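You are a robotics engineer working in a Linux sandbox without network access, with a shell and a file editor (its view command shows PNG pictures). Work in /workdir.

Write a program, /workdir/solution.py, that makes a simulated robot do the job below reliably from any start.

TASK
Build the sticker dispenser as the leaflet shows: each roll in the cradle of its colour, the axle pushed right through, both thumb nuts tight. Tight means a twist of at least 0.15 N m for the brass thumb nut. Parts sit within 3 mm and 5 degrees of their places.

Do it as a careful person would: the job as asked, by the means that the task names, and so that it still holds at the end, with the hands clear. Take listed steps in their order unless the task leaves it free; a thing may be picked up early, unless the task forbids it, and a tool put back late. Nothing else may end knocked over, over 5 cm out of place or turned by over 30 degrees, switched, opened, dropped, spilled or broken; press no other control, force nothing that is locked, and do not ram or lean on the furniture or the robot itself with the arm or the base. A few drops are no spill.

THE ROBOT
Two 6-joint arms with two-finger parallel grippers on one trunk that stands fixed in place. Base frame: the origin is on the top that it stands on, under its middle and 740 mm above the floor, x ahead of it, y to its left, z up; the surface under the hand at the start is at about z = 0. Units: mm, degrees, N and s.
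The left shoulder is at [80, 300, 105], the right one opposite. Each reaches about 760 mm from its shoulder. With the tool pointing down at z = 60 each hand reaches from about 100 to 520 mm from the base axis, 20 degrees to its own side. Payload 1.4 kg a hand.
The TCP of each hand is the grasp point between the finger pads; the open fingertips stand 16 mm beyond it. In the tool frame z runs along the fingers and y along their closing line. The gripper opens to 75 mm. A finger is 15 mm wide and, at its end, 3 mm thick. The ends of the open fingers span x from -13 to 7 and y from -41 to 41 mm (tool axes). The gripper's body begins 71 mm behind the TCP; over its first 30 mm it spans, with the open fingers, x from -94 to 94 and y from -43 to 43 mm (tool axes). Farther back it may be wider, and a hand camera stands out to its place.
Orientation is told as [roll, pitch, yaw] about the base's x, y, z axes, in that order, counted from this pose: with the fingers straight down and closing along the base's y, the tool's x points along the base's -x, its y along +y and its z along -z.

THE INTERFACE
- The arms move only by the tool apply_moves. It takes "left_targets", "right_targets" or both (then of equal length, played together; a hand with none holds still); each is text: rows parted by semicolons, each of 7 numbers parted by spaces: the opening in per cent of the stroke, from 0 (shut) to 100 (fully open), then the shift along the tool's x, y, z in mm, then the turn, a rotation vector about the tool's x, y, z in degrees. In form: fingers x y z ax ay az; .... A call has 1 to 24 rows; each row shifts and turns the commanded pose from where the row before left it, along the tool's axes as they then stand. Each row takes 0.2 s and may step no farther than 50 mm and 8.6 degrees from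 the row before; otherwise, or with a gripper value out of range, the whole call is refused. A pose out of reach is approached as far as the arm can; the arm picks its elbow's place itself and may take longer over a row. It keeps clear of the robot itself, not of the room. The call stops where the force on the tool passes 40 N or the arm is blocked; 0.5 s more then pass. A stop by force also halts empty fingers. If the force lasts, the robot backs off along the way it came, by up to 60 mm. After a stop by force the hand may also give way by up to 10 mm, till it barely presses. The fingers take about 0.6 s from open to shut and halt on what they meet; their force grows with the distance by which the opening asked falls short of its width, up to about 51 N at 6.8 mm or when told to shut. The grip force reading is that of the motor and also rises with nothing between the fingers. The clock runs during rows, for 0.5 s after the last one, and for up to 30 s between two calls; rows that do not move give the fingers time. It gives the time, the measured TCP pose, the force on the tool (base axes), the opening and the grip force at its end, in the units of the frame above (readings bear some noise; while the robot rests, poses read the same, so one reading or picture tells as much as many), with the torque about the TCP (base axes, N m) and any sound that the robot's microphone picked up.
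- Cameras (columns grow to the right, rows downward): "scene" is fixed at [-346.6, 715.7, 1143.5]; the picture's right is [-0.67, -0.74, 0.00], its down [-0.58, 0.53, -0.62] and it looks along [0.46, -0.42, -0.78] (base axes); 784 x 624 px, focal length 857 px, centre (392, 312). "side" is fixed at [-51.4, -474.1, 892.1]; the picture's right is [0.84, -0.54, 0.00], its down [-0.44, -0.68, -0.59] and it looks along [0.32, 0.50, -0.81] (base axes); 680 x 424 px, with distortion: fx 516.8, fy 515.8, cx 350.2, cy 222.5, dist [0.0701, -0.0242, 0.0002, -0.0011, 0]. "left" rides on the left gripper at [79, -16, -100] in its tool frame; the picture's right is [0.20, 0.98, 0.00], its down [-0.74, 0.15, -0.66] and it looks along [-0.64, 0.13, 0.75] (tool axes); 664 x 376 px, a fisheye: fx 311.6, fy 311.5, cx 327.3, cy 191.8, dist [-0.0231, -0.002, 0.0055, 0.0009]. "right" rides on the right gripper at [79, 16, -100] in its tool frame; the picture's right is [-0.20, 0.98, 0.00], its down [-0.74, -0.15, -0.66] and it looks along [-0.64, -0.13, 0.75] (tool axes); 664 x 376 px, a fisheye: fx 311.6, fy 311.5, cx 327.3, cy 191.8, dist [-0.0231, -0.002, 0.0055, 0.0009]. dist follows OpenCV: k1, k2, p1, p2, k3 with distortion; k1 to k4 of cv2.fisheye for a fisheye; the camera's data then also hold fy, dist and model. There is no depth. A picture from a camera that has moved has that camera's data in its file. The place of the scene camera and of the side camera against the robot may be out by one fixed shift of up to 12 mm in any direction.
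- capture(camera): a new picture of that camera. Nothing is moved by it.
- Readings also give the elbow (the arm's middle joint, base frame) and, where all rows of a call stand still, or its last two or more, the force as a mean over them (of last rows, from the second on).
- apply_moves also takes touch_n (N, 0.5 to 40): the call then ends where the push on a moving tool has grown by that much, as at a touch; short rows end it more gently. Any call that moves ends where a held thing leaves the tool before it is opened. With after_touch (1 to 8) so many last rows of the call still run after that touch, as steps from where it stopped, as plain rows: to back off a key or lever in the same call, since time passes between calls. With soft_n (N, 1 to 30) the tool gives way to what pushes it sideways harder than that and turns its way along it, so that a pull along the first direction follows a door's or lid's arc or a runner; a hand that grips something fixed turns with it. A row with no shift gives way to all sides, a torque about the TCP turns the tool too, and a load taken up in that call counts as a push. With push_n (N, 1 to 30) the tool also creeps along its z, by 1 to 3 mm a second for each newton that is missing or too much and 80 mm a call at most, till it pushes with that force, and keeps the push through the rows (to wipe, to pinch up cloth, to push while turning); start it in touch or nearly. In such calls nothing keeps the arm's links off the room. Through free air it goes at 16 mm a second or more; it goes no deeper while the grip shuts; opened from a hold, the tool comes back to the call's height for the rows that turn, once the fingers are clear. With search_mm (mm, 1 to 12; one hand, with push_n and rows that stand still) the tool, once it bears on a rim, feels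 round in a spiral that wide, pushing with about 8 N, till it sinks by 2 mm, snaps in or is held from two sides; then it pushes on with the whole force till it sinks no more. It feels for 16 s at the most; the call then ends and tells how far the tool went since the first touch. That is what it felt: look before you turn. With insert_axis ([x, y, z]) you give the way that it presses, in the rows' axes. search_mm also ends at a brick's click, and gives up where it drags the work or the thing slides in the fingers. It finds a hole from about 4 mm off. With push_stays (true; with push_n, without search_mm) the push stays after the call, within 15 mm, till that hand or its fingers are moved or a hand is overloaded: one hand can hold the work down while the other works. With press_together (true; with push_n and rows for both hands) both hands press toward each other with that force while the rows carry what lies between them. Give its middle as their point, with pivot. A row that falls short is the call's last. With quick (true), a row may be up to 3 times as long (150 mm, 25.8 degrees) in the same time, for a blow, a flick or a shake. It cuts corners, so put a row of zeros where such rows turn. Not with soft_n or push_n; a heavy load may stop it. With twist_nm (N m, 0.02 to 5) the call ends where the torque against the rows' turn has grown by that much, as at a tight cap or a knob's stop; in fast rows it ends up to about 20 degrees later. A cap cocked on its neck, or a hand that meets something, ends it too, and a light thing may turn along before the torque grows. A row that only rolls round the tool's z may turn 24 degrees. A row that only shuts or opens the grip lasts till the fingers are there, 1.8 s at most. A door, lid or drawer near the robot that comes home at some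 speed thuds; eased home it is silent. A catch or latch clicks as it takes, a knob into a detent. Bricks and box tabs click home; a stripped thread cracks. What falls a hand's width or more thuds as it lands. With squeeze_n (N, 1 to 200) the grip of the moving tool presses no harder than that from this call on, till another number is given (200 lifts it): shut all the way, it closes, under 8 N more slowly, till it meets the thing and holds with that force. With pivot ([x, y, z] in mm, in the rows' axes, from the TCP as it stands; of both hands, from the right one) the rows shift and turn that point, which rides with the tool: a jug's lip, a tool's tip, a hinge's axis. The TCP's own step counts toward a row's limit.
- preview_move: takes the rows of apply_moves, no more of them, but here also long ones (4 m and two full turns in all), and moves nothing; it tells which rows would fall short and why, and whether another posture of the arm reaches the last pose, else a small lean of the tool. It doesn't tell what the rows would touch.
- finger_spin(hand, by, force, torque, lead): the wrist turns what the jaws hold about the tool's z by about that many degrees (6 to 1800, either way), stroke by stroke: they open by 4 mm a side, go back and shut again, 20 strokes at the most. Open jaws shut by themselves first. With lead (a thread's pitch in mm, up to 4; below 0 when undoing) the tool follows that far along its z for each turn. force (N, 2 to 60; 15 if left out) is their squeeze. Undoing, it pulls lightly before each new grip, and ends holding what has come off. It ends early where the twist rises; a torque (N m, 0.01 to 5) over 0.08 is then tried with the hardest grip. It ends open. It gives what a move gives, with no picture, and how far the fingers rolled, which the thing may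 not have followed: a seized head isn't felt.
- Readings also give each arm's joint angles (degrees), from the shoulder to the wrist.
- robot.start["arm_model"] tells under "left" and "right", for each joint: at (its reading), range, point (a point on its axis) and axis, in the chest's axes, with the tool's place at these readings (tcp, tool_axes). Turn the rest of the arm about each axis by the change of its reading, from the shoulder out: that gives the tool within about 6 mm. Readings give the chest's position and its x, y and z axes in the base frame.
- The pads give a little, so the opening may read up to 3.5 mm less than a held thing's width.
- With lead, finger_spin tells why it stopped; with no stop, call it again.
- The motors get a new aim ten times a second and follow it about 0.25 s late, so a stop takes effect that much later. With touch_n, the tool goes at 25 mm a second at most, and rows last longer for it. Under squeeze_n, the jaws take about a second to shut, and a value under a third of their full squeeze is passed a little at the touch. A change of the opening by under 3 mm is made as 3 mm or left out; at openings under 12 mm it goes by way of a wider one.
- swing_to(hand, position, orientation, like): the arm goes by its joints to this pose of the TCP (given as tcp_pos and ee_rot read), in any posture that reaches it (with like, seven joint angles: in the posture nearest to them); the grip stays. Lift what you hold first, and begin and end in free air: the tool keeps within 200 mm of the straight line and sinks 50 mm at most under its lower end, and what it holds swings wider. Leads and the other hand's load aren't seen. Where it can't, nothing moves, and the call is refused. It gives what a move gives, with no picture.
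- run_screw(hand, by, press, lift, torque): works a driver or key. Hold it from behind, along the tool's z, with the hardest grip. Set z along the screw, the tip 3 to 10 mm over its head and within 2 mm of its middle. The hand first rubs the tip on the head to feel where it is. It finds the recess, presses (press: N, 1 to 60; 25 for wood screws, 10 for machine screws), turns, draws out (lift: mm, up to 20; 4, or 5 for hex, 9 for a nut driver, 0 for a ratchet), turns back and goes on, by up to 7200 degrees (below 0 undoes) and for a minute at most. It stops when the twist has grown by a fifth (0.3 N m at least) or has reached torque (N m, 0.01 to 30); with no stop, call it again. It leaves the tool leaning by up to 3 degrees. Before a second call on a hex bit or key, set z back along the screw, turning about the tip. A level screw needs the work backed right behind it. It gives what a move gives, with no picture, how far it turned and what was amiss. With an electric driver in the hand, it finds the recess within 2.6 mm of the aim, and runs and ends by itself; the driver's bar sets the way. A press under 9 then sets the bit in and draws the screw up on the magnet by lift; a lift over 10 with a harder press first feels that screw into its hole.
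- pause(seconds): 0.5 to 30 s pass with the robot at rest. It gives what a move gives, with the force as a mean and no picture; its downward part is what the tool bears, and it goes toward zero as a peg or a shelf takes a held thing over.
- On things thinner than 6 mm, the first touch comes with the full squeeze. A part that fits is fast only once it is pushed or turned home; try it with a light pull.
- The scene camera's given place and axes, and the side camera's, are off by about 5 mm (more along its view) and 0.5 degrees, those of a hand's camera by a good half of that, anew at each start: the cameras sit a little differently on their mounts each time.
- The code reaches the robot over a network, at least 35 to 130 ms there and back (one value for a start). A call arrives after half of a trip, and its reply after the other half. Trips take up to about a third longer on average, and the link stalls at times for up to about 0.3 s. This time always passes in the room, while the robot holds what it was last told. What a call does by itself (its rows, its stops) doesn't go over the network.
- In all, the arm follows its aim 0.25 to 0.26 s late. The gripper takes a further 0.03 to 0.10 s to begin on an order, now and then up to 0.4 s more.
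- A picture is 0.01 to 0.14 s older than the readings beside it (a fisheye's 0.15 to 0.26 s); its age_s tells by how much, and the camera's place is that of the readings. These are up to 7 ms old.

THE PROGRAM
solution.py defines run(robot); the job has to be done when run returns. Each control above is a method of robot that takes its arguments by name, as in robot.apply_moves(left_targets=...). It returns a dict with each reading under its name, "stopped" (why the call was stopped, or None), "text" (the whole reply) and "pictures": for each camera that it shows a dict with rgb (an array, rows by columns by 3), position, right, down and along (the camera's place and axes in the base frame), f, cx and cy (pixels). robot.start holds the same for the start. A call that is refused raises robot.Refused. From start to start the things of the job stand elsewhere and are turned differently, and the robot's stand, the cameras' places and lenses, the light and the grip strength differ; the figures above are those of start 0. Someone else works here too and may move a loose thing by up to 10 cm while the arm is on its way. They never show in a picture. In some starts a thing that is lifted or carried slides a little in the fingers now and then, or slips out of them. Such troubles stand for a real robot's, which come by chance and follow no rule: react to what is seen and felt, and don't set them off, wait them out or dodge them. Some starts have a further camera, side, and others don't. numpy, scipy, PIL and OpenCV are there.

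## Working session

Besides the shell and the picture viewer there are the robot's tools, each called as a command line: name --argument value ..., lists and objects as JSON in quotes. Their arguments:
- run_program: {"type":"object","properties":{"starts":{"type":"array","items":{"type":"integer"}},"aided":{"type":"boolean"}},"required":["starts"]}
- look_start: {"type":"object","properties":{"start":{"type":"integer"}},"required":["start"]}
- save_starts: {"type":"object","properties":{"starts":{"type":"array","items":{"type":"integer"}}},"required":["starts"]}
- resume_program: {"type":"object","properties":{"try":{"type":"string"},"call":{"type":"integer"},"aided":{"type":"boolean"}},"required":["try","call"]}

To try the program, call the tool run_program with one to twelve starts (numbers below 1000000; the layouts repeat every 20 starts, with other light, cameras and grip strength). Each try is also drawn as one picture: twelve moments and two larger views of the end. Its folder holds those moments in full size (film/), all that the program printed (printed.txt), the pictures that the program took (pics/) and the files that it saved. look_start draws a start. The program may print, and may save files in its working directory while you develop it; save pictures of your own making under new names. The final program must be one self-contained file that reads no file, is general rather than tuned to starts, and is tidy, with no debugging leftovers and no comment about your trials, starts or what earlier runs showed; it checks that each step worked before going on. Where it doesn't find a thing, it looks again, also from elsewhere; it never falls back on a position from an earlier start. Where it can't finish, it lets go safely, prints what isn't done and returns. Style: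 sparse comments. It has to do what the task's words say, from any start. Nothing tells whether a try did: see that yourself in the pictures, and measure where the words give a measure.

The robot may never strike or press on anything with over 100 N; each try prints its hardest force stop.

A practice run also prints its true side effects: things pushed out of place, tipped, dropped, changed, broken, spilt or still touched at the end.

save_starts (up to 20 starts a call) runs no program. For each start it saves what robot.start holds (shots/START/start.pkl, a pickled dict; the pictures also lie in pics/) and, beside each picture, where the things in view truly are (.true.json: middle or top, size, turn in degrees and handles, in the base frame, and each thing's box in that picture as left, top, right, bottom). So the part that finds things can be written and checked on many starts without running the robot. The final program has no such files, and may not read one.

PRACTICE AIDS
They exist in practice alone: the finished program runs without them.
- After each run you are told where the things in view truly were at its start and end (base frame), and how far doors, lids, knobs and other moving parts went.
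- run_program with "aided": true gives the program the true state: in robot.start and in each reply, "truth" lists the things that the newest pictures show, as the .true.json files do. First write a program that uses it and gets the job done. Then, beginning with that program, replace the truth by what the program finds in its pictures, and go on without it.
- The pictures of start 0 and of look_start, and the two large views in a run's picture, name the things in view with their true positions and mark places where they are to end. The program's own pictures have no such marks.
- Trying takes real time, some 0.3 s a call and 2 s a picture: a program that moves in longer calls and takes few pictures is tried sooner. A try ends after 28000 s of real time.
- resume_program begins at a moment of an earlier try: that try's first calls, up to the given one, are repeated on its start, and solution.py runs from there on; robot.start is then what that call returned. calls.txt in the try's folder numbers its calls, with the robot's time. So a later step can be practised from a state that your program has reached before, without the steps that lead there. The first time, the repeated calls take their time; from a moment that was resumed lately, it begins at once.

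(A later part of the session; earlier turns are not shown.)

```bash
cd /workdir; cat src/e_belief.py src/f_arm.py src/g_parts.py src/h_find.py
```

```text
# ---------------------------------------------------------------- where the hands truly are

class Belief:
    """A Kalman filter that turns joint readings into true tool poses in the kit's frame.

    Its state is the kit's shift and turn and, for each arm, joint offsets, sag under load,
    the seat of the foot, the seat of the tool and the play left in each joint.
    """
    OFFSET, SAG, SEAT, TOOL, PLAY = slice(0, 6), slice(6, 10), slice(10, 16), slice(16, 22), slice(22, 28)
    SPREAD = np.array([1.5, 1.5, 2, 2.5, 2.5, 2.5, 0.1, 0.2, 0.4, 0.4, 5, 5, 3, 0.6, 0.6, 0.3,
                       1.2, 1.2, 1.5, 0.25, 0.25, 0.1, 0.17, 0.07, 0.07, 0.1, 0.14, 0.1])
    PICTURE_NOISE = np.diag(np.array([0.2, 0.2, 0.3, 0.06, 0.06, 0.06]) ** 2)

    def __init__(self):
        self.kit = pose((305, 55, 0))
        self.index = {'left': 3 + np.arange(28), 'right': 31 + np.arange(28)}
        self.x = np.zeros(59)
        self.P = np.diag(np.r_[25, 25, 3, self.SPREAD, self.SPREAD] ** 2)

    @staticmethod
    def loads(q):
        """Rough gravity torques on the four middle joints (N m)."""
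        a = np.radians(q)
        upper, fore, hand = a[..., 1], a[..., 1] + a[..., 2] - 0.24, a[..., 1:4].sum(-1)
        x, y = 0.5 * np.cos(a[..., 5]), -0.5 * np.sin(a[..., 5])
        y, z = y * np.cos(a[..., 4]) + 0.55 * np.sin(a[..., 4]), 1 + 0.55 * np.cos(a[..., 4]) - y * np.sin(a[..., 4])
        wrist = x * np.cos(hand) + z * np.sin(hand)
        elbow = wrist + 4.7 * (np.sin(fore) - 1)
        return np.stack([elbow + 7.8 * np.sin(upper), elbow, wrist, y * np.cos(hand)], -1)

    def base(self, x=None):
        """The robot's base frame, seen from the kit."""
        x = self.x if x is None else x
        return inv(self.kit @ pose((x[0], x[1], 0), turn(Z * x[2])))

    def _errors(self, side, q, x):
        own = x[self.index[side]]
        bend = np.zeros(np.shape(q)) + own[self.OFFSET] + own[self.PLAY]
        bend[..., 1:5] += own[self.SAG] * self.loads(q)
        return self.base(x) @ pose(FOOT[side]) @ nudge(own[self.SEAT]) @ pose(-FOOT[side]), bend, nudge(own[self.TOOL])

    def frames(self, side, q, x=None):
        stand, bend, tool = self._errors(side, q, self.x if x is None else x)
        frames = stand @ chain(side, q + bend)
        frames[-1] = frames[-1] @ tool
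        return frames

    def readings(self, side, T):
        """The joint readings at which the tool truly stands at T, and the degrees to spare."""
        stand, _, tool = self._errors(side, np.zeros(6), self.x)
        true = joints(side, inv(stand) @ T @ inv(tool))
        q = true - self._errors(side, true, self.x)[1]
        return q, spare(q)

    def drift(self, side, travel):
        play = self.index[side][self.PLAY]
        kept = np.exp(-travel / np.array([0.5, 4, 4, 4, 3, 3]))
        self.x[play] *= kept
        self.P[play] *= kept[:, None]
        self.P[:, play] *= kept
        self.P[play, play] += self.SPREAD[self.PLAY] ** 2 * (1 - kept ** 2)

    def loosen(self, side, share):
        self.P[self.index[side], self.index[side]] += share * self.SPREAD ** 2

    def doubt(self, side, q):
        """How the tool's pose, in its own axes, hangs on the state, and its covariance."""
        back = inv(self.frames(side, q)[-1])
        C = np.zeros((6, len(self.x)))
        for k in (0, 1, 2, *self.index[side]):
            x = self.x.copy()
            x[k] += 0.01
            C[:, k] = gap(np.eye(4), back @ self.frames(side, q, x)[-1]) / 0.01
        return C, C @ self.P @ C.T + self.PICTURE_NOISE

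    def learn(self, side, q, T, spread):
        C, before = self.doubt(side, q)
        gain = self.P @ C.T @ np.linalg.inv(before)
        start = self.x
        for _ in range(2):
            error = gap(np.eye(4), inv(self.frames(side, q)[-1]) @ T)
            self.x = start + gain @ (error + C @ (self.x - start))
        self.P = self.P - gain @ (before - spread) @ gain.T


# ---------------------------------------------------------------- one arm

class Trouble(Exception):
    """A step did not work; the caller may look again and retry."""


class Dropped(Trouble):
    pass


class Arm:
    STROKE = 75.5
    SHAKE = np.array([1, 1, -1, 1, -1, 1])

    def __init__(self, robot, side, belief):
        self.robot, self.side, self.belief = robot, side, belief
        s = 1 if side == 'left' else -1
        axes = np.array([(0.2029 * s, 0.9792, 0), (-0.7385, 0.153 * s, -0.6566), (-0.643, 0.1333 * s, 0.7542)]).T
        self.mount = pose((78.6, -16.3 * s, -100), Rotation.from_matrix(axes).as_matrix())
        self.fingers = [(build_finger(way, way != s), way) for way in (1, -1)]
        self.finger_skins = [(finger.skin(3.5, 10, 16), way) for finger, way in self.fingers]
        self.palm_skin = np.vstack([PALM.skin(16), CAMERA_BODY.skin(14)])
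        self.droop = np.zeros(6)
        self.heading = np.zeros(6)
        self.q = None
        self.note(robot.start)
        self.lens = {**robot.start['pictures'][side], 'rgb': np.zeros_like(robot.start['pictures'][side]['rgb'])}
        self.command, self.opening = self.reading, self.width
        self.part = self.grip = self.hold = None
        self.sure, self.shunned = True, []
        self.balance = np.ones(3)

    def note(self, reply):
        self.reply = reply
        self.reading = pose(reply[self.side + '_tcp_pos'], attitude(*reply[self.side + '_ee_rot']))
        self.width = reply[self.side + '_width']
        q = joints(self.side, self.reading)
        if self.q is not None:
            self.belief.drift(self.side, abs(q - self.q))
            self.droop *= np.exp(-abs(q - self.q).max() / 25)
        self.q = q

    @property
    def T(self):
        return self.belief.frames(self.side, self.q)[-1]

    def aim(self, T):
        return self.belief.readings(self.side, T)[0]

    def solids(self, T, width):
        return [(finger, T @ pose((0, way * width / 2, 0))) for finger, way in self.fingers] + [(PALM, T)]

    def skin(self, width, load=False):
        """Points on the hand and on what it holds, and the extra berth that each needs."""
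        hand = np.vstack([skin + (0, way * width / 2, 0) for skin, way in self.finger_skins] + [self.palm_skin])
        held = act(self.hold, self.part.skin) if load and self.part else np.zeros((0, 3))
        return np.vstack([hand, held]), np.r_[np.clip(-(hand[:, 2] + 25) / 12, 0, 5), np.zeros(len(held))]

    def _send(self, poses, **options):
        for first in range(0, len(poses), 24):
            rows = []
            for T in poses[first:first + 24]:
                step = gap(np.eye(4), inv(self.command) @ T).round(4)
                self.command = self.command @ nudge(step)
                rows.append(' '.join(f'{v:.4f}' for v in (min(100, 100 * self.opening / self.STROKE), *step)))
            try:
                self.note(self.robot.apply_moves(**{self.side + '_targets': ';'.join(rows)}, **options))
                halt = self.reply['stopped'] or ('out of reach' if 'out of reach' in self.reply['text'] else None)
            except self.robot.Refused as refusal:
                halt = str(refusal)
            if halt:
                self.command, self.heading = self.reading, np.zeros(6)
            if self.part and not self.holding():
                raise Dropped(f'the {self.part.name} slipped out')
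            if halt:
                raise Trouble(f'the {self.side} arm halted: {halt}')

    def holding(self):
        return self.width > self.part.grip_width - max(1.2, min(6, self.part.grip_width / 3))

    @staticmethod
    def lag(q):
        """By how much friction holds each joint behind its command."""
        return np.array([0.22, 0.51 + 0.06 * abs(Belief.loads(q)[0]), 0.54, 0.37, 0.34, 0.37])

    def _drive(self, qs, **options):
        poses, last = [], self.command
        for q in qs:
            sag = np.eye(6)[1] * (0.04 * Belief.loads(q)[0] + 0.15 * bool(self.part))
            T = chain(self.side, np.clip(q - sag - self.droop, LOWEST - 1, HIGHEST + 1))[-1]
            step = gap(last, T)
            n = int(max(norm(step[:3]) / 49, norm(step[3:]) / 8.5)) + 1
            poses += [moved(last, step * (k + 1) / n) for k in range(n)]
            last = T
        self._send(poses, **options)

    def follow(self, qs, rest=0):
        """Goes through the joint readings, leading each joint by what its friction holds back."""
        led, last = [], self.q
        for q in qs:
            self.heading = np.clip(self.heading + (q - last) / 0.35, -1, 1)
            led.append(q + self.lag(q) * self.heading)
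            last = q
        self._drive(led + led[-1:] * rest)

    def line(self, T, pace=6.0, rest=0):
        """A straight move at so many millimetres a row."""
        start = self.T
        step = gap(start, T)
        shares = eased(max(norm(step[:3]) / pace, norm(step[3:]) / 4))
        self.follow([self.aim(moved(start, step * share)) for share in shares], rest)

    def shake(self, T, size=1.0, rows=12):
        """Swings the command about T less and less, which leaves each joint in the middle of its friction."""
        q = self.aim(T)
        sizes = np.r_[np.linspace(2.3 * size, 0.4, rows - 1) * (-1.0) ** np.arange(rows - 1), 0]
        self._drive([q + s * self.SHAKE * (self.lag(q) + 0.05) for s in sizes])
        self.belief.drift(self.side, np.array([0.5, 0, 0, 0, 0, 0]))
        self.heading = np.zeros(6)
        return q - self.q

    def miss(self, T, within, points):
        """How far the tool's points are from where they are at T, in units of the tolerance."""
        return max((abs(act(T, points) - act(self.T, points)) / within).max(), norm(gap(self.T, T)[3:]) / 1.2)

    def settle(self, T, within, points=(0, 0, 0), tries=3):
        """Brings the tool to T in free air."""
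        if self.miss(T, np.maximum(within, 3), points) > 1:
            self.line(T)
        for _ in range(tries):
            if self.miss(T, within, points) > 1:
                self.droop = np.clip(self.droop - 0.5 * self.shake(T), -1.5, 1.5)

    def sync(self):
        """Relative moves let the robot's commanded pose stray from the one kept here; a swing on the spot sets it anew."""
        rot = Rotation.from_matrix(self.command[:3, :3] @ DOWN).as_euler('xyz', degrees=True)
        with contextlib.suppress(self.robot.Refused):
            self.note(self.robot.swing_to(hand=self.side, position=self.command[:3, 3].tolist(), orientation=rot.tolist(),
                                          like=self.reply[self.side + '_joint angles']))

    def allowed(self, q):
        """Close to its own body, only the robot can tell whether it would go there."""
        if own_room(self.side, q) > 8:
            return True
        step = gap(np.eye(4), inv(self.command) @ chain(self.side, q)[-1])
        try:
            text = self.robot.preview_move(**{self.side + '_targets': ' '.join(f'{v:.3f}' for v in (50, *step))})['text']
        except self.robot.Refused:
            return False
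        return 'fall short' not in text or 'another posture' in text

    def set_opening(self, width, **options):
        self.opening = min(width, self.STROKE)
        self._send([self.command] * 2, **options)


def eased(rows):
    """Shares of the way after each row, for a move that speeds up and slows down."""
    n = int(np.ceil(rows + 1.2))
    speeds = np.minimum(np.minimum(np.arange(n) + 0.8, n - np.arange(n) - 0.4), 2)
    return np.cumsum(speeds) / speeds.sum()


# ---------------------------------------------------------------- the parts and the ways to hold them

class Grip:
    """A tool pose in a part's frame, with the point `at` between the pads, `depth` short of the fingertips."""

    def __init__(self, R, at, depth, width, wide, loose, cost=0.0):
        self.T = pose(np.asarray(at) - R @ (0, 0, 15.3 - depth), R)
        self.depth, self.width, self.wide, self.loose, self.cost = depth, width, wide, loose, cost


def spins(axis, step, flip=None):
    turns = turn(np.outer(np.arange(0, 360, step), axis))
    return poses_of((0, 0, 0), turns if flip is None else np.vstack([turns, turns @ turn(180 * flip)]))


def across(lean, yaw=90):
    """Fingers closing along x, leaning along y."""
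    return turn(X * lean) @ attitude(0, 0, yaw)


def lying(tilt, height, step, last=180):
    """Ways to rest on a level top: tilted about x, turned about the vertical, the middle so high above it."""
    return [(turn(Z * yaw) @ turn(X * tilt), height) for yaw in range(0, last, step)]


class Part:
    """T is the pose where the part rests, or None while it is unknown or in a hand; last is where it was last known to rest."""
    axis, colour, squeeze, askew, mark, tolerance = None, None, 200, (), np.zeros(3), (2.4, 4.5)

    def __init__(self, name, near, goal, colour=None):
        self.name, self.near, self.goal, self.colour = name, np.asarray(near, float), goal, colour or self.colour
        self.shape = copy.copy(self.shape)
        self.T = self.last = self.grip_width = None

    def nearest_twin(self, T, like):
        """Of the poses that look the same as T, the one that is turned most like another."""
        twins = T @ self.twins
        T = twins[np.einsum('kij,ij->k', twins[:, :3, :3], like[:3, :3]).argmax()]
        if self.axis is not None:
            T = T @ pose(R=turn(self.axis * (turn_of(T[:3, :3].T @ like[:3, :3]) @ self.axis)))
        return T

    def off(self, T, goal):
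        T = self.nearest_twin(T, goal)
        return norm(act(T, self.mark) - act(goal, self.mark)), norm(gap(goal, T)[3:])

    def home(self):
        return self.T is not None and all(np.less(self.off(self.T, self.goal), self.tolerance))


class Plate(Part):
    shape, skin, twins, size = PLATE, PLATE.skin(6), spins(Z, 180), 3
    rests = lying(90, 1.5, 10, 360) + lying(0, 24, 10)
    grips = [Grip(attitude(0, lean, 0), (0, 0, 13), depth, 3, 22, 16, (11 - depth) / 3)
             for lean in range(-50, 51, 10) for depth in (11, 5)]


class Roll(Part):
    shape, skin, twins, size, axis, squeeze = ROLL, ROLL.skin(7), spins(Y, 15, Z), 22, Y, 25
    rests, tolerance = lying(0, 27.5, 15) + lying(90, 11, 180), (2.1, 4.0)
    askew = lying(20, 29, 20, 360) + lying(45, 27, 30, 360) + lying(70, 20, 60, 360)
    grips = [Grip(across(lean), (0, 0, 0), depth, 55, 73, 64, (19 - depth) / 5) for lean in range(-60, 61, 10) for depth in (19, 15, 11, 7)]
    grips += [Grip(DOWN, (0, 0, 20), 12, 22, 38, 29, 4.0)]


class Axle(Part):
    shape, skin, twins, size, axis, colour = AXLE, AXLE.skin(7), spins(Y, 10), 8, Y, 'red'
    rests, mark = lying(-1.5, 7, 4, 360), -112 * Y
    grips = [Grip(across(lean, yaw), (0, y, 0), depth, 19.6, 36, 32, abs(y + 112) / 6 + (12 - depth) / 4)
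             for lean in range(-50, 51, 10) for yaw in (90, -90) for y in (-112, -115) for depth in (12, 8)]
    grips += [Grip(across(lean, yaw), (0, -15, 0), depth, 7.7, 26, 22, (13 - depth) / 5)
              for lean in range(-40, 41, 20) for yaw in (90, -90) for depth in (13, 6)]


class Bar(Part):
    shape, skin, twins, size = BAR, BAR.skin(7), spins(Z, 180, Y), 5
    rests = lying(0, 2.3, 4)
    grips = [Grip(across(lean), (0, y, 0), depth, 20, 38, 28, abs(y) / 40 + (12 - depth) / 5)
             for lean in range(-40, 41, 10) for y in (0, -30, 30) for depth in (12, 2)]


class Nut(Part):
    shape, skin, twins, size, axis, colour, squeeze = NUT, NUT.skin(4), spins(Z, 15, X), 12, Z, 'brass', 25
    rests, tight = lying(0, 6, 180) + lying(90, 11, 20), False
    askew = lying(20, 9, 45, 360) + lying(45, 12, 30, 360) + lying(70, 12, 30, 360)
    grips = [Grip(attitude(0, lean, 0), (0, 0, 0), 4.5 - abs(lean) / 15, 22, 40, 34) for lean in range(-50, 51, 10)]
    grips += [Grip(attitude(0, lean, 0), (0, 0, 0), 5, 22, 38, 32, 2.0) for lean in (-90, -80, -65, 65, 80)]
    grips += [Grip(attitude(0, lean, 0), attitude(0, lean, 0) @ (4, 0, 0), 0.5, 22, 38, 32, 2.0) for lean in (-55, -45)]
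    grips += [Grip(attitude(0, lean, 0), (0, 0, 0), -abs(lean) / 30, 22, 32, 30, 2.5) for lean in range(-45, 46, 15)]
    grips += [Grip(attitude(0, lean, 0), (0, 0, 0), 2.5, 22, 30, 29, 3.5) for lean in (-90, -80, -65, 65, 80)]

    def started(self):
        return self.T is not None and norm((self.T - self.goal)[:2, 3]) < 7 and -4 < (self.T - self.goal)[2, 3] < 12

    def home(self):
        return self.tight and super().home()


# ---------------------------------------------------------------- finding a part in pictures

AREA_X, AREA_Y, SURE, LIKELY = (-330, 290), (-475, 520), 0.48, 0.33


def floors(place, within):
    """The levels that a thing near this place may rest on."""
    inside = min(place[0] - BOARD_X[0], BOARD_X[1] - place[0], BOARD_Y[1] - abs(place[1]))
    on_base = -76 - within < place[0] < 50 + within and abs(place[1]) < 130 + within
    return [BOARD_TOP] * int(inside > -within) + [0.0] * int(inside < within) + [SLOT_FLOOR, 30.0] * int(on_base)


def colour_leads(part, views, level, count):
    """Places at this level where the views agree on the part's colour, the best first."""
    xs, ys = np.arange(*AREA_X, 3.0), np.arange(*AREA_Y, 3.0)
    grid = np.stack(np.meshgrid(xs, ys, [level], indexing='ij'), -1)[:, :, 0]
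    total, seen = 0, 0
    for view in views:
        if level not in view.open:
            coarse = view.shows(grid[::3, ::3].reshape(-1, 3)).reshape(grid[::3, ::3].shape[:2])
            pixels = view.pixels(grid)
            view.open[level] = pixels, np.kron(coarse, np.ones((3, 3)))[:len(xs), :len(ys)] * view.inside(pixels)
        pixels, shown = view.open[level]
        total += np.sqrt(cv2.GaussianBlur(view.colours(pixels, view.tint(part.colour)) * shown, (0, 0), part.size / 6))
        seen += np.sqrt(cv2.GaussianBlur(shown, (0, 0), part.size / 6))
    glow, leads = total / (seen + 0.5), []
    while len(leads) < count and glow.max() > 0.25:
        leads.append(grid[np.unravel_index(glow.argmax(), glow.shape)])
        glow[norm(grid - leads[-1]) < 1.6 * part.size + 10] = 0
    return leads


def rating(part, views, fit):
    """How well a fit bears out that the part is there, from 0 to 1."""
    edges = fit.share * fit.count / (fit.count + 8)
    if part.colour is None:
        return edges
    return edges * min(1, coloured(views, part.shape, fit.T[None], part.colour)[0] / 0.55)


def match(part, views, place, span, rests, heights=(0,)):
    """The best rated pose of the part near a place, and its rating."""
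    step = 3.0 if span < 20 else 4.0
    offsets = np.arange(-span, span + 1, step)
    shifts = np.vstack([(0, 0, 0), box(offsets, offsets, heights)])
    views = [view for view in views if view.inside(view.pixels(place), -20)]
    guesses = []
    for level, (R, height) in itertools.product(floors(place, span + 10), rests):
        poses = poses_of((*(place - R @ part.mark)[:2], level + height) + shifts, R)
        merit = search(views, part.shape, poses, 2, 70)
        if part.colour:
            merit *= 0.2 + coloured(views, part.shape, poses, part.colour)
        guesses.append((merit.max(), poses[merit.argmax()]))
    best = (0.0, None)
    for _, T in sorted(guesses, key=lambda guess: -guess[0])[:4] if views else ():
        fit = align(views, part.shape, T, (4, 4, 2, 5, 5, 8), pose(T[:3, 3]), (5, 4, 3, 2, 2))
        best = max(best, (rating(part, views, fit), fit.T), key=lambda found: found[0])
    return best


def detect(part, views, obstacles, about):
    """Looks for the part by its colour, or tile by tile about a place; gives the rating and the pose."""
    if part.colour:
        leads = [(lead, part.size / 2 + 6) for lead in colour_leads(part, views, 6 + 1.2 * part.size, 7)]
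    else:
        leads = [(about + shift, 28) for shift in sorted(box((-60, 0, 60), (-60, 0, 60), [0]), key=norm)]
    best = (0.0, None)
    for askew in (False, True):
        for place, span in leads:
            if best[0] < 1.3 * SURE and (part.askew or not askew):
                rests, heights = (part.askew, (0, 6, 12)) if askew else (part.rests, (0,))
                merit, T = match(part, views, place, span, rests, heights)
                if T is not None and merit > best[0] + 0.05 * askew and obstacles.clearance(act(T, part.skin)) > -2.5:
                    best = merit, T
    return best
```

```bash
cd /workdir; cat src/i_scene.py src/j_plan.py
```

```text
# ---------------------------------------------------------------- the scene: what stands where, and getting about in it

PARKED = {'left': np.array([20.0, -20, 95, 80, 0, 0]), 'right': np.array([-20.0, -20, 95, 80, 0, 0])}
STAND = Shape().solid(box((24, 96), (200, 400), (-3, 3))).solid(box((24, 96), (-400, -200), (-3, 3)))
STAND = STAND.solid(lathe((0, 0, 0), Z, [(0, 60), (45, 60)], 16)).solid(lathe((0, 0, 0), Z, [(45, 38), (90, 38)], 12)).done()
BOARD_COLOUR = np.array([1.08, 1.02, 0.90])
LEANS = np.array([attitude(r, p, 0) @ turn(Z * y) for r in range(-45, 46, 15) for p in range(-45, 46, 15) for y in range(0, 360, 30)])
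AIMS = [(unit(np.array([-0.42, side, 0.9])), far, cost + 1.5 * abs(side))
        for side in (0, 0.6, -0.6) for far, cost in ((1, 0), (1.25, 0.6), (1.55, 1.5))]
FAR, CRUISE = 30.0, 78.0
DETOURS = [(0, 0), (110, 0), (135, 0), (160, 0), (200, 0), (160, 50), (240, 0), (220, 70), (160, -50), (220, -80), (280, 100), (160, -130)]


def back(T, by):
    return T @ pose((0, 0, -by))


def up(T, by):
    return shifted(T, Z * by)


def limbs(frames):
    shoulder, elbow, wrist, hand = frames[1:5, :3, 3]
    return [(frames[0, :3, 3] * (1, 1, 0), frames[0, :3, 3], 38), (shoulder, elbow, 36), (elbow, wrist, 38), (wrist, hand, 36)]


class Obstacles:
    def __init__(self, solids, rods=()):
        self.planes, corners, self.rods = [], [], rods
        for shape, T in solids:
            for (planes, _, _), faces in zip(shape.solids, shape.faces):
                self.planes.append(planes @ inv(T))
                corners.append(act(T, faces.reshape(-1, 3)))
        self.low, self.high = np.array([c.min(0) for c in corners]), np.array([c.max(0) for c in corners])

    def clearance(self, points, berth=0.0):
        reach = FAR + np.max(berth)
        room, low, high = np.full(len(points), reach), self.low - reach, self.high + reach
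        for k in np.flatnonzero(((low < points.max(0)) & (high > points.min(0))).all(1)):
            near = np.flatnonzero(((points > low[k]) & (points < high[k])).all(1))
            room[near] = np.minimum(room[near], (points[near] @ self.planes[k][:, :3].T + self.planes[k][:, 3]).max(1))
        for a, b, radius in self.rods:
            room = np.minimum(room, off_segment(points, a, b) - radius)
        return min(FAR, (room - berth).min())


class Scene:
    def __init__(self, robot):
        self.robot, self.belief = robot, Belief()
        self.arms = [Arm(robot, side, self.belief) for side in ('left', 'right')]
        self.parts = []

    def other(self, arm):
        return self.arms[arm is self.arms[0]]

    def obstacles(self, arm=None, without=None, reserved=()):
        """All that stands about; if an arm is named, also its partner, as it stands and at the reserved readings."""
        base = self.belief.base()
        solids = [(KIT, np.eye(4)), (ROOM, np.eye(4)), (STAND, base)]
        solids += [(p.shape, p.T) for p in self.parts if p.T is not None and p is not without]
        rods = [(act(base, (0, 0, 85)), act(base, (-100, 0, 900)), 30)]
        partner = self.other(arm)
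        for q in [partner.q, *reserved] if arm else ():
            frames = self.belief.frames(partner.side, q)
            solids += partner.solids(frames[-1], partner.width) + [(CAMERA_BODY, frames[-1])]
            solids += [(partner.part.shape, frames[-1] @ partner.hold)] if partner.part else []
            rods += limbs(frames)
        return Obstacles(solids, rods)

    def clearance(self, arm, q, obstacles, width, load=False):
        frames = self.belief.frames(arm.side, q)
        points, berth = arm.skin(width, load)
        points = act(frames[-1], points)
        links = np.vstack([np.linspace(a, b, 6) for a, b, _ in limbs(frames)[2:]])
        return min(0.65 * (own_room(arm.side, q) + 14), obstacles.clearance(points, berth), obstacles.clearance(links, 38))

    # ------------------------------------------------------------ travel

    def _raised(self, arm, q, level, pull):
        T = chain(arm.side, q)[-1]
        inward = unit((FOOT[arm.side] - T[:3, 3]) * (1, 1, 0))
        T = shifted(T, Z * max(0, level - T[2, 3]) + inward * pull)
        return np.clip(joints(arm.side, T), LOWEST + 2, HIGHEST - 2)

    @staticmethod
    def _rows(arm, a, b):
        tools = [chain(arm.side, q)[-1] for q in np.linspace(a, b, 5)]
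        steps = np.array([gap(A, B) for A, B in zip(tools, tools[1:])])
        return 4 * max(norm(steps[:, :3]).max() / 38, norm(steps[:, 3:]).max() / 7.6)

    def _slack(self, arm, probes, obstacles, want):
        """By how much a way keeps clearer than it must; near its ends it may come as close as they do."""
        width = arm.width if arm.part else max(arm.width, arm.opening)
        rooms = np.array([self.clearance(arm, q, obstacles, width, True) for q in probes])
        tools = np.array([self.belief.frames(arm.side, q)[-1] for q in probes])
        lows = placed(tools, arm.skin(width, True)[0][::3])[..., 2].min(1)
        needs, floor = want, CRUISE
        for end in (0, -1):
            way = tools[:, :3, 3] - tools[end, :3, 3]
            needs = np.minimum(needs, rooms[end] + 0.15 * norm(way) - 2)
            floor = np.minimum(floor, lows[end] + 0.7 * norm(way[:, :2]) - 25)
        return min((rooms - needs).min(), (lows - floor).min() / 10)

    def way(self, arm, q, want=14.0):
        """The lowest way to the joint readings that keeps clear of everything, or None."""
        obstacles, ways = self.obstacles(arm), []
        for level, pull in DETOURS:
            stops = [arm.q, self._raised(arm, arm.q, level, pull), self._raised(arm, q, level, pull), q]
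            legs = [(a, b, self._rows(arm, a, b)) for a, b in zip(stops, stops[1:]) if abs(a - b).max() > 0.05]
            if not legs:
                return [q]
            probes = np.vstack([np.linspace(a, b, int(rows * 2.5) + 2) for a, b, rows in legs])
            ways.append((self._slack(arm, probes, obstacles, want), legs))
            if ways[-1][0] > 0:
                break
        slack, legs = max(ways, key=lambda way: way[0])
        return [a + (b - a) * share for a, b, rows in legs for share in eased(rows)] if slack > 4 - want else None

    def travel(self, arm, q):
        arm.sync()
        way = self.way(arm, q)
        if way is None:
            raise Trouble(f'there is no free way for the {arm.side} arm')
        arm.follow(way, rest=2)

    def park(self, arm):
        if abs(arm.q - PARKED[arm.side]).max() > 5:
            self.travel(arm, PARKED[arm.side])

    # ------------------------------------------------------------ looking

    def blockers(self, arm=None, T=None, width=None):
        """What hides things, with the arm's hand at T."""
        found = [(KIT, np.eye(4), -0.3), (ROOM, np.eye(4), 0.0)]
        found += [(p.shape, p.T, 0.7) for p in self.parts if p.T is not None]
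        for hand in self.arms:
            own = hand is arm
            at = T if own else hand.T
            found += [(shape, S, 1.2 if own else 3.0) for shape, S in hand.solids(at, width if own and width else hand.width)]
            found += [] if own else [(CAMERA_BODY, at, 5.0)]
            found += [(hand.part.shape, at @ hand.hold, 1.0)] if hand.part else []
        return found

    def place_view(self, view, arm, T):
        view.T, view.tool, view.blockers = T @ arm.mount, T, self.blockers(arm, T)

    def snap(self, arm):
        view = View(self.robot.capture(camera=arm.side)['pictures'][arm.side])
        self.place_view(view, arm, arm.T)
        view.balance = arm.balance
        return view

    def look(self, arm):
        view = self.snap(arm)
        self.localise(view, arm)
        return view

    def localise(self, view, arm, guess=None):
        """Corrects the hand's pose by the kit's fixed edges in its picture.

        Where a free fit explains the picture clearly better than the belief allows, the belief is loosened.
        """
        doubt = self.belief.doubt(arm.side, arm.q)[1]
        shift, tilt = np.sqrt([np.linalg.eigvalsh(part)[-1] for part in (doubt[:3, :3], doubt[3:, 3:])])
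        starts = [np.eye(4) if guess is None else guess]
        fit = align([view], KIT, np.eye(4), doubt, view.tool, (5, 4, 3, 2, 2), starts[0])
        span = np.clip(2.5 * (tilt + shift / 4), 3.5 * (fit.share < 0.6), 8)
        if span > 1.6:
            poses = around(starts[0], view.T, (0, 0, 8, span, span, max(1.5, 2 * tilt)), (1, 1, 8, 0.5, 0.5, 1.5))
            starts.append(poses[search([view], KIT, poses, 2, 200).argmax()])
        loose = doubt + np.diag([5, 5, 5, 2, 2, 2]) ** 2
        free = max((align([view], KIT, np.eye(4), loose, view.tool, (6, 6, 5, 5, 4, 3, 2, 2), start) for start in starts), key=lambda f: f.share)
        for loosened in range(5):
            if free.share < max(0.5, fit.share * (1.04 + 8 / (fit.count + 1))):
                break
            if loosened:
                self.belief.loosen(arm.side, 0.004 * 4 ** loosened)
            fit = align([view], KIT, np.eye(4), self.belief.doubt(arm.side, arm.q)[1], view.tool, (4, 3, 2, 2), free.T)
        view.located = fit.share > 0.45 and fit.count > 30
        if view.located:
            self.belief.learn(arm.side, arm.q, inv(fit.T) @ view.tool, fit.spread)
            self.place_view(view, arm, inv(fit.T) @ view.tool)
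            arm.balance = self.white_balance(view)
        return fit

    @staticmethod
    def white_balance(view):
        points = box(np.arange(-130, 171, 15), np.arange(-430, 431, 15), [BOARD_TOP + 0.5])
        colours = view.colours(view.pixels(points[view.shows(points)]))
        if len(colours) > 30:
            board = np.median(colours / (colours.mean(1, keepdims=True) + 1e-3), axis=0)
            view.balance, view.tints = np.clip(BOARD_COLOUR / board, 0.75, 1.3), {}
        return view.balance

    def calibrate_camera(self, arm, views):
        """Finds how the camera sits on the hand from the outlines of the fingers."""
        fingers = Shape()
        for finger, way in arm.fingers:
            for faces, look in zip(finger.faces, (DARK, DARK, None)):
                fingers.solid(np.unique(faces.reshape(-1, 3), axis=0) + (0, way * arm.width / 2, 0), look, 1.2)
        views = [copy.copy(view) for view in views]
        for view in views:
            view.T, view.blockers = arm.mount, [(PALM, pose((4, 0, 5)), 0.0)]
        fit = align(views, fingers.done(), np.eye(4), (2, 2, 4, 0.2, 0.2, 0.2), arm.mount, (10, 8, 6, 4, 3, 2, 2))
        if fit.share > 0.4:
            arm.mount = inv(fit.T) @ arm.mount
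        return fit

    def viewpoints(self, arm, points, distance, seen, skip=None, along=None, reserved=()):
        """Yields joint readings from which the arm's camera shows the points, the best first, with the line of sight.

        The line is unlike those already seen along, and as near as may be to the axis `along`.
        """
        points = np.asarray(points, float).reshape(-1, 3)
        turns = np.vstack([LEANS] * len(AIMS))
        sights = np.vstack([LEANS @ aim for aim, _, _ in AIMS])
        ranges, costs = (np.repeat([aim[k] for aim in AIMS], len(LEANS)) for k in (1, 2))
        stand = poses_of(points.mean(0) - sights * distance * ranges[:, None] - turns @ arm.mount[:3, 3], turns)
        qs, spares = self.belief.readings(arm.side, stand)
        costs = costs + 2 * (1 + sights[:, 2]) + 2 * (1 + turns[:, 2, 2]) + abs(qs - arm.q).max(1) / 100
        for direction in seen:
            costs += 3 * np.clip(1 - norm(sights - direction) / 0.6, 0, 1)
        if along is not None:
            costs += 7 * np.maximum(0.7 - abs(sights @ along), 0)
        usable = np.flatnonzero((spares > 3) & (stand[:, 2, 3] > CRUISE + 20))
        obstacles, probe, rated = self.obstacles(arm, reserved=reserved), View(arm.lens), []
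        for k in [*usable[np.argsort(costs[usable])[:900]], None]:
            while rated and (k is None or rated[0][0] <= costs[k]):
                best = heapq.heappop(rated)[1]
                yield qs[best], sights[best]
            if k is not None and self.clearance(arm, qs[k], obstacles, arm.opening, True) > 20:
                probe.T, probe.blockers = stand[k] @ arm.mount, self.blockers(arm, stand[k], arm.opening)
                heapq.heappush(rated, (costs[k] + 8 * (1 - probe.shows(points, skip).mean()), k))

    def face(self, arm, points, distance, seen=None, **wishes):
        arm.opening, seen = arm.STROKE, [] if seen is None else seen
        arm.sync()
        for q, sight in itertools.islice(self.viewpoints(arm, points, distance, seen, **wishes), 8):
            way = self.way(arm, q)
            if way is not None:
                seen.append(sight)
                return arm.follow(way, rest=2)
        raise Trouble(f'the {arm.side} arm has no place to look from')

    def inspect(self, arm, points, distance, seen=None, **wishes):
        self.face(arm, points, distance, seen, **wishes)
        return self.look(arm)

    # ------------------------------------------------------------ finding the kit

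    @staticmethod
    def spot_cradles(view):
        """The kit's pose as the view shows it, by the row of coloured cradles, or None."""
        xs, ys, step, best = np.arange(-240, 241, 2.0), np.arange(-420, 421, 2.0), 2, (0, None)
        for yaw in range(-24, 25, 4):
            R = turn(Z * yaw)
            pixels = view.pixels(np.stack(np.meshgrid(xs, ys, [34.0], indexing='ij'), -1)[:, :, 0] @ R.T)
            total = 0
            for colour, y in CRADLES.items():
                tint = view.colours(pixels, view.tint(colour)) * view.inside(pixels)
                tint = cv2.blur(cv2.dilate(tint, np.ones((3, 3))), (11, 9))
                total += np.minimum(*(np.roll(tint, (-x // step, -round(y / step)), (0, 1)) for x in (18, -18)))
            i, j = np.unravel_index(total.argmax(), total.shape)
            best = max(best, (total[i, j], pose(R @ (xs[i], ys[j], 0), R)), key=lambda b: b[0])
        return best[1] if best[0] > 2.6 else None

    def orient(self, arm, first):
        """Calibrates the arm's camera and finds the kit with it."""
        seen = []
        views = [View(self.robot.start['pictures'][arm.side])] if arm.width > 74 else []
        for y in (0, 0, 110, -110, 0):
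            spots = box((-30, 30), (y - 100, y, y + 100), [WEDGE_TOP + 5])
            self.face(arm, spots, 300 if first else 250, seen)
            view = self.snap(arm)
            views.append(view)
            self.calibrate_camera(arm, views)
            self.place_view(view, arm, arm.T)
            kit = self.spot_cradles(view)
            if kit is not None and first:
                self.belief.kit = self.belief.kit @ kit
                self.place_view(view, arm, arm.T)
                kit = np.eye(4)
            if kit is not None:
                self.localise(view, arm, kit)
                if view.located:
                    return view
        raise Trouble(f'the {arm.side} camera does not find the base')


# ---------------------------------------------------------------- choosing hand and grip

def stretch(q):
    """The cost of a nearly straight elbow, at which the arm sags and misses most."""
    return (np.maximum(0, 60 - q[..., 2]) / 12) ** 2


class Reach:
    """How well an arm can take or leave a part at one place, for each of the part's grips."""

    def __init__(self, scene, arm, part, T, taking, obstacles, passing=lambda tools: [up(tools, 25)], extra=lambda tools: 0, grips=None):
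        self.scene, self.arm, self.grips, self.taking, self.obstacles = scene, arm, grips or part.grips, taking, obstacles
        self.places = T @ part.twins
        tools = self.places[:, None] @ np.array([grip.T for grip in self.grips])
        self.qs, spares = scene.belief.readings(arm.side, np.array([tools, back(tools, 42), *passing(tools)]))
        spares = spares.min(0)
        lean = np.degrees(np.arccos(np.clip(-tools[..., 2, 2], -1, 1)))
        self.costs = (lean / 30) ** 2 + (np.maximum(0, 11 - spares) / 7) ** 2 + 0.2 * (self.qs[0, ..., 5] / 118) ** 2
        self.costs += stretch(self.qs[0]) * (0.4 if taking else 1) + extra(tools)
        self.costs += sum(1.5 * np.exp(-(abs(self.qs[0] - q).max(-1) / 14) ** 2) for q in arm.shunned)
        self.costs[(spares < 1.5) | (lean > 80)] = np.inf
        self.known = {}

    def best(self, g):
        """The cost of grip g, with the part's pose that goes with it."""
        if g not in self.known:
            grip, best, least = self.grips[g], (np.inf, None), -1.5 * self.taking
            for k in np.argsort(self.costs[:, g])[:16]:
                if self.costs[k, g] >= best[0]:
                    break
                room = FAR
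                for q in [self.qs[0, k, g], self.qs[:2, k, g].mean(0), *self.qs[1:, k, g]]:
                    if room > least:
                        room = min(room, self.scene.clearance(self.arm, q, self.obstacles, grip.wide if self.taking else grip.loose))
                cost = self.costs[k, g] + (max(0, 5 - room) / 3) ** 2 + 4 * (room < 0)
                cost += max(0, 8 - own_room(self.arm.side, self.qs[0, k, g])) / 6
                if room > least and cost < best[0] and self.arm.allowed(self.qs[0, k, g]):
                    best = cost, self.places[k]
            self.known[g] = best
        return self.known[g]


class Move:
    def __init__(self, cost=np.inf, arm=None, grip=None, start=None, end=None):
        self.cost, self.arm, self.grip, self.start, self.end, self.final = cost, arm, grip, start, end, True


def least_costs(take, leave):
    return take.costs.min(0) + leave.costs.min(0) + [grip.cost for grip in take.grips]


def link(take, leave, below=np.inf):
    """The cheapest move by one grip from one place to the other."""
    best, least = Move(), least_costs(take, leave)
    for g in np.argsort(least):
        if least[g] >= min(best.cost, below):
            break
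        if take.best(g)[0] < np.inf:
            cost = take.best(g)[0] + leave.best(g)[0] + take.grips[g].cost
            if cost < best.cost:
                best = Move(cost, take.arm, take.grips[g], take.best(g)[1], leave.best(g)[1])
    return best


def plan(scene, part, goal, stations, detour=3.0, **ending):
    """The first move toward the goal, directly or by way of a station where the part is gripped anew."""
    obstacles = scene.obstacles(without=part)
    takes = [Reach(scene, arm, part, part.T, True, obstacles) for arm in scene.arms]
    ends = [Reach(scene, arm, part, goal, False, obstacles, **ending) for arm in scene.arms]
    move = min((link(take, end) for take, end in zip(takes, ends)), key=lambda m: m.cost)
    cost, relays = move.cost, []
    for station in stations if cost > detour + 0.5 else ():
        leaves = [Reach(scene, arm, part, station, False, obstacles) for arm in scene.arms]
        for (take, leave), (again, end) in itertools.product(zip(takes, leaves), zip(leaves, ends)):
            again = copy.copy(again)
            again.taking, again.known = True, {}
            relays.append((least_costs(take, leave).min() + least_costs(again, end).min() + detour, take, leave, again, end))
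    for least, take, leave, again, end in sorted(relays, key=lambda r: r[0])[:40]:
        if least < cost - 0.2:
            first = link(take, leave, cost - detour)
            both = first.cost + detour + (link(again, end, cost - detour - first.cost).cost if first.arm else 0)
            if both < cost:
                move, cost, first.final = first, both, False
    if move.arm is None and relays:
        move = min((link(take, leave) for _, take, leave, _, _ in relays[::2]), key=lambda m: m.cost)
        move.final = False
    if move.arm is None:
        raise Trouble(f'no hand can bring the {part.name} to its place')
    return move
```

```bash
cd /workdir; cat src/k_hands.py
```

```text
# ---------------------------------------------------------------- finding, taking and setting down

class Workshop(Scene):
    def nearer(self, place):
        """The arms, the one whose foot is nearer to the place first."""
        return sorted(self.arms, key=lambda arm: norm(act(self.belief.base(), FOOT[arm.side]) - place))

    def glance(self, points, distance, seen=None, **wishes):
        """A view of the points by whichever arm can give one, or None."""
        for arm in self.nearer(np.mean(points, axis=0)):
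            try:
                self.park(self.other(arm))
                return self.inspect(arm, points, distance, seen, **wishes)
            except Trouble:
                continue
        return None

    def record(self, part, T, views=()):
        part.T, part.last, part.near = T, T, T[:3, 3]
        for view in views:
            view.blockers = [b for b in view.blockers if b[0] is not part.shape] + [(part.shape, T, 0.7)]
            view.open = {}

    def refit(self, part, views, T=None):
        """Corrects the pose of a resting part; False if the views do not show it there."""
        T = part.T if T is None else T
        frame = pose(T[:3, 3])
        sigma = (3, 3, 1, 1.5, 1.5, 4) if len(views) == 1 else (3, 3, 3, 4, 4, 4)
        poses = around(T, frame, (6, 6, 0, 0, 0, 9), (1.5, 1.5, 1, 1, 1, 3))
        merit = search(views, part.shape, poses, 1.2, 100) - 0.004 * norm(poses[:, :3, 3] - T[:3, 3])
        fits = [align(views, part.shape, T, sigma, frame, (4, 3, 2, 2), start) for start in (T, poses[merit.argmax()])]
        merit, fit = max(((rating(part, views, fit), fit) for fit in fits), key=lambda found: found[0])
        if merit > LIKELY:
            self.record(part, part.nearest_twin(fit.T, T), views)
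        return merit > LIKELY

    def study(self, part, T):
        """Looks closely from two sides at what seems to be the part."""
        seen = []
        views = [view for view in (self.glance(act(T, part.skin[::5]), 200, seen) for _ in range(2)) if view]
        mark = act(T, part.mark)
        found = [match(part, views, mark, 9, [(T[:3, :3], T[2, 3] - floors(mark, 0.01)[0])], (-6, 0, 6)), match(part, views, mark, 12, part.rests)]
        if max(merit for merit, _ in found) < 1.3 * SURE:
            found.append(match(part, views, mark, 12, part.askew, (0, 6, 12, 20)))
        merit, T = max(found, key=lambda f: f[0])
        if merit > SURE:
            self.record(part, T)
        return merit > SURE

    def find(self, part, views=()):
        """Searches ever farther from where the part was last known."""
        part.T, views, refuted = None, list(views), []
        if part.last is not None and self.study(part, part.last):
            return True
        spots = sorted(box(np.linspace(-230, 190, 4), np.linspace(-400, 440, 6), [20]), key=lambda spot: norm(spot - part.near))
        near = part.near * (1, 1, 0) + 20 * Z
        for wanted, spot in [(1, near), (2, near)] + [(n, spot) for n in (1, 2) for spot in spots]:
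            patch = spot + box((-75, 0, 75), (-75, 0, 75), [0])
            close = [view for view in views if norm(view.T[:3, 3] - spot) < 430]
            if sum(view.shows(patch).mean() > 0.75 for view in close) < wanted:
                view = self.glance(patch, 260, [unit(spot - view.T[:3, 3]) for view in close])
                if view is None:
                    continue
                views.append(view)
                close.append(view)
            elif part.colour:
                continue
            merit, T = detect(part, close[-3:], self.obstacles(), spot)
            if merit > LIKELY and all(norm(T[:3, 3] - place) > 10 for place in refuted):
                if self.study(part, T):
                    return True
                refuted.append(T[:3, 3])
        return False

    def fit_held(self, arm, views):
        """Finds how the part sits in the fingers, where it may have slid and tipped, and gives its pose."""
        part, tool = arm.part, views[0].tool
        T, frame = tool @ arm.hold, tool @ pose((0, 0, 5))

        def best_fit(starts, spans):
            guesses = []
            for start in starts:
                poses = around(start, frame, spans, (1, 1, 1, 1, 3, 1))
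                slides, tilts = poses[:, :3, 3] - T[:3, 3], norm(turn_of(poses[:, :3, :3] @ T[:3, :3].T))
                odds = norm(slides * (0.004, 0.004, 0.002)) + 0.008 * np.maximum(slides[:, 2], 0) + 0.002 * tilts
                merits = search(views, part.shape, poses, 1.0, 120) - odds / len(starts) ** 0.5
                guesses.append((merits.max(), poses[merits.argmax()]))
            return max((align(views, part.shape, guess, (1, 0.4, 1.5, 0.5, 2, 0.5), frame, (3, 2, 2))
                        for _, guess in sorted(guesses, key=lambda g: -g[0])[:3]), key=lambda fit: fit.share)

        fit = best_fit([T], (5, 0, 12, 0, 12, 0))
        if fit.share < 0.5:
            starts = around(up(T, -12), frame, (0, 0, 9, 0, 36, 0), (1, 1, 9, 1, 9, 1))[1:]
            wide = best_fit(starts, (12, 0, 4, 0, 3, 0))
            fit = wide if wide.share > max(0.45, fit.share + 0.15) else fit
        arm.sure = fit.share > 0.35
        if arm.sure:
            arm.hold = inv(tool) @ part.nearest_twin(fit.T, T)
        return tool @ arm.hold

    def see_held(self, arm, watched=False):
        return self.fit_held(arm, [self.look(hand) for hand in ([arm, self.other(arm)] if watched else [arm])])

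    def watch(self, arm, points, along, poses):
        """Brings the other hand's camera to see points of the held part, clear of the poses that this will pass."""
        reserved = [arm.aim(T @ inv(arm.hold)) for T in poses]
        try:
            self.inspect(self.other(arm), points, 210, skip=arm.part.shape, along=along, reserved=reserved)
            return True
        except Trouble:
            return False

    def pick(self, part, move, lift=25):
        arm, grip = move.arm, move.grip
        self.park(self.other(arm))
        part.T, arm.opening = move.start, grip.wide
        self.travel(arm, arm.aim(back(part.T @ grip.T, 42)))
        if not self.refit(part, [self.look(arm)]):
            part.T = None
            raise Trouble(f'the {part.name} is not where it was')
        if not np.less(part.off(part.T, move.start), (4, 6)).all():
            raise Trouble(f'the {part.name} has moved')
        tool = part.T @ grip.T
        if arm.miss(back(tool, 42), 2, (0, 0, 0)) > 1:
            arm.line(back(tool, 30))
            arm.settle(back(tool, 30), (2, 2, 4), tries=1)
        arm.line(tool, rest=1)
        arm.line(tool) if arm.miss(tool, 2.5, (0, 0, 0)) > 1 else None
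        slip = gap(np.eye(4), inv(arm.T) @ tool) * (1, 0, 1, 0, 1, 0)
        arm.set_opening(0, squeeze_n=part.squeeze)
        if not grip.width - min(4.5, grip.width / 2) < arm.width < grip.width + 2.5:
            part.T = None
            raise Trouble(f'the fingers did not close on the {part.name}')
        part.grip_width = arm.width
        arm.part, arm.grip, arm.hold = part, grip, nudge(slip) @ inv(grip.T)
        part.T = part.last = None
        if lift:
            arm.line(up(arm.T, lift))

    def release(self, arm):
        part, arm.part = arm.part, None
        self.record(part, arm.T @ arm.hold)
        arm.set_opening(arm.grip.loose)
        arm.line(back(arm.T, 40), 8, rest=1)
        if not self.refit(part, [self.look(arm)]):
            part.T = None

    def bring(self, arm, T, within, points, watched=False):
        """Moves the held part in free air until the pictures show its points where they are at T."""
        arm.line(T @ inv(arm.hold))
        for _ in range(4):
            arm.settle(T @ inv(arm.hold), np.multiply(within, 0.85), act(arm.hold, points))
            if (abs(act(self.see_held(arm, watched), points) - act(T, points)) < within).all():
                return

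    def leaving(self, arm, T):
        """The cost and the pose for leaving the part at T, as it now sits in the fingers."""
        grip = copy.copy(arm.grip)
        grip.T = inv(arm.hold)
        return Reach(self, arm, arm.part, T, False, self.obstacles(), grips=[grip]).best(0)

    def seat(self, arm, goal, heights, within, points=(0, 0, 0), watched=False, along=None):
        """Lowers the held part into its seat from the first height, and from the second if it got below that."""
        self.travel(arm, arm.aim(up(goal, heights[0] + 12) @ inv(arm.hold)))
        now, watching, height = self.see_held(arm), False, heights[0]
        for attempt in range(5):
            if norm(turn_of((arm.hold @ arm.grip.T)[:3, :3])) > 8:
                goal = self.leaving(arm, goal)[1]
                if goal is None:
                    raise Trouble(f'the {arm.part.name} has tipped in the fingers')
                self.travel(arm, arm.aim(up(goal, heights[0] + 12) @ inv(arm.hold)))
                arm.grip = copy.copy(arm.grip)
                arm.grip.T, height = inv(arm.hold), heights[0]
            if not watching and (watched or attempt == 2 or not arm.sure):
                watching = self.watch(arm, act(now, arm.part.skin[::4]), along, [goal, up(goal, 70)])
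                self.see_held(arm, watching)
            self.bring(arm, up(goal, height), within, points, watching)
            for wiggle in (False, True):
                pressed = up(goal, -3.5) @ inv(arm.hold)
                arm.shake(pressed, 1.3) if wiggle else arm.line(pressed, 4, rest=1)
                now = self.see_held(arm, watching)
                off = act(now, points) - act(goal, points)
                if (abs(off[..., :2]) < 1.6).all() and (off[..., 2] < 2.5).all():
                    return
                if off[..., 2].max() > 14:
                    break
            height = heights[int(off[..., 2].max() < heights[1] - 3)]
            arm.line(up(arm.T, max(3, height - off[..., 2].min())), 4)
        raise Trouble(f'the {arm.part.name} does not sit down')
```

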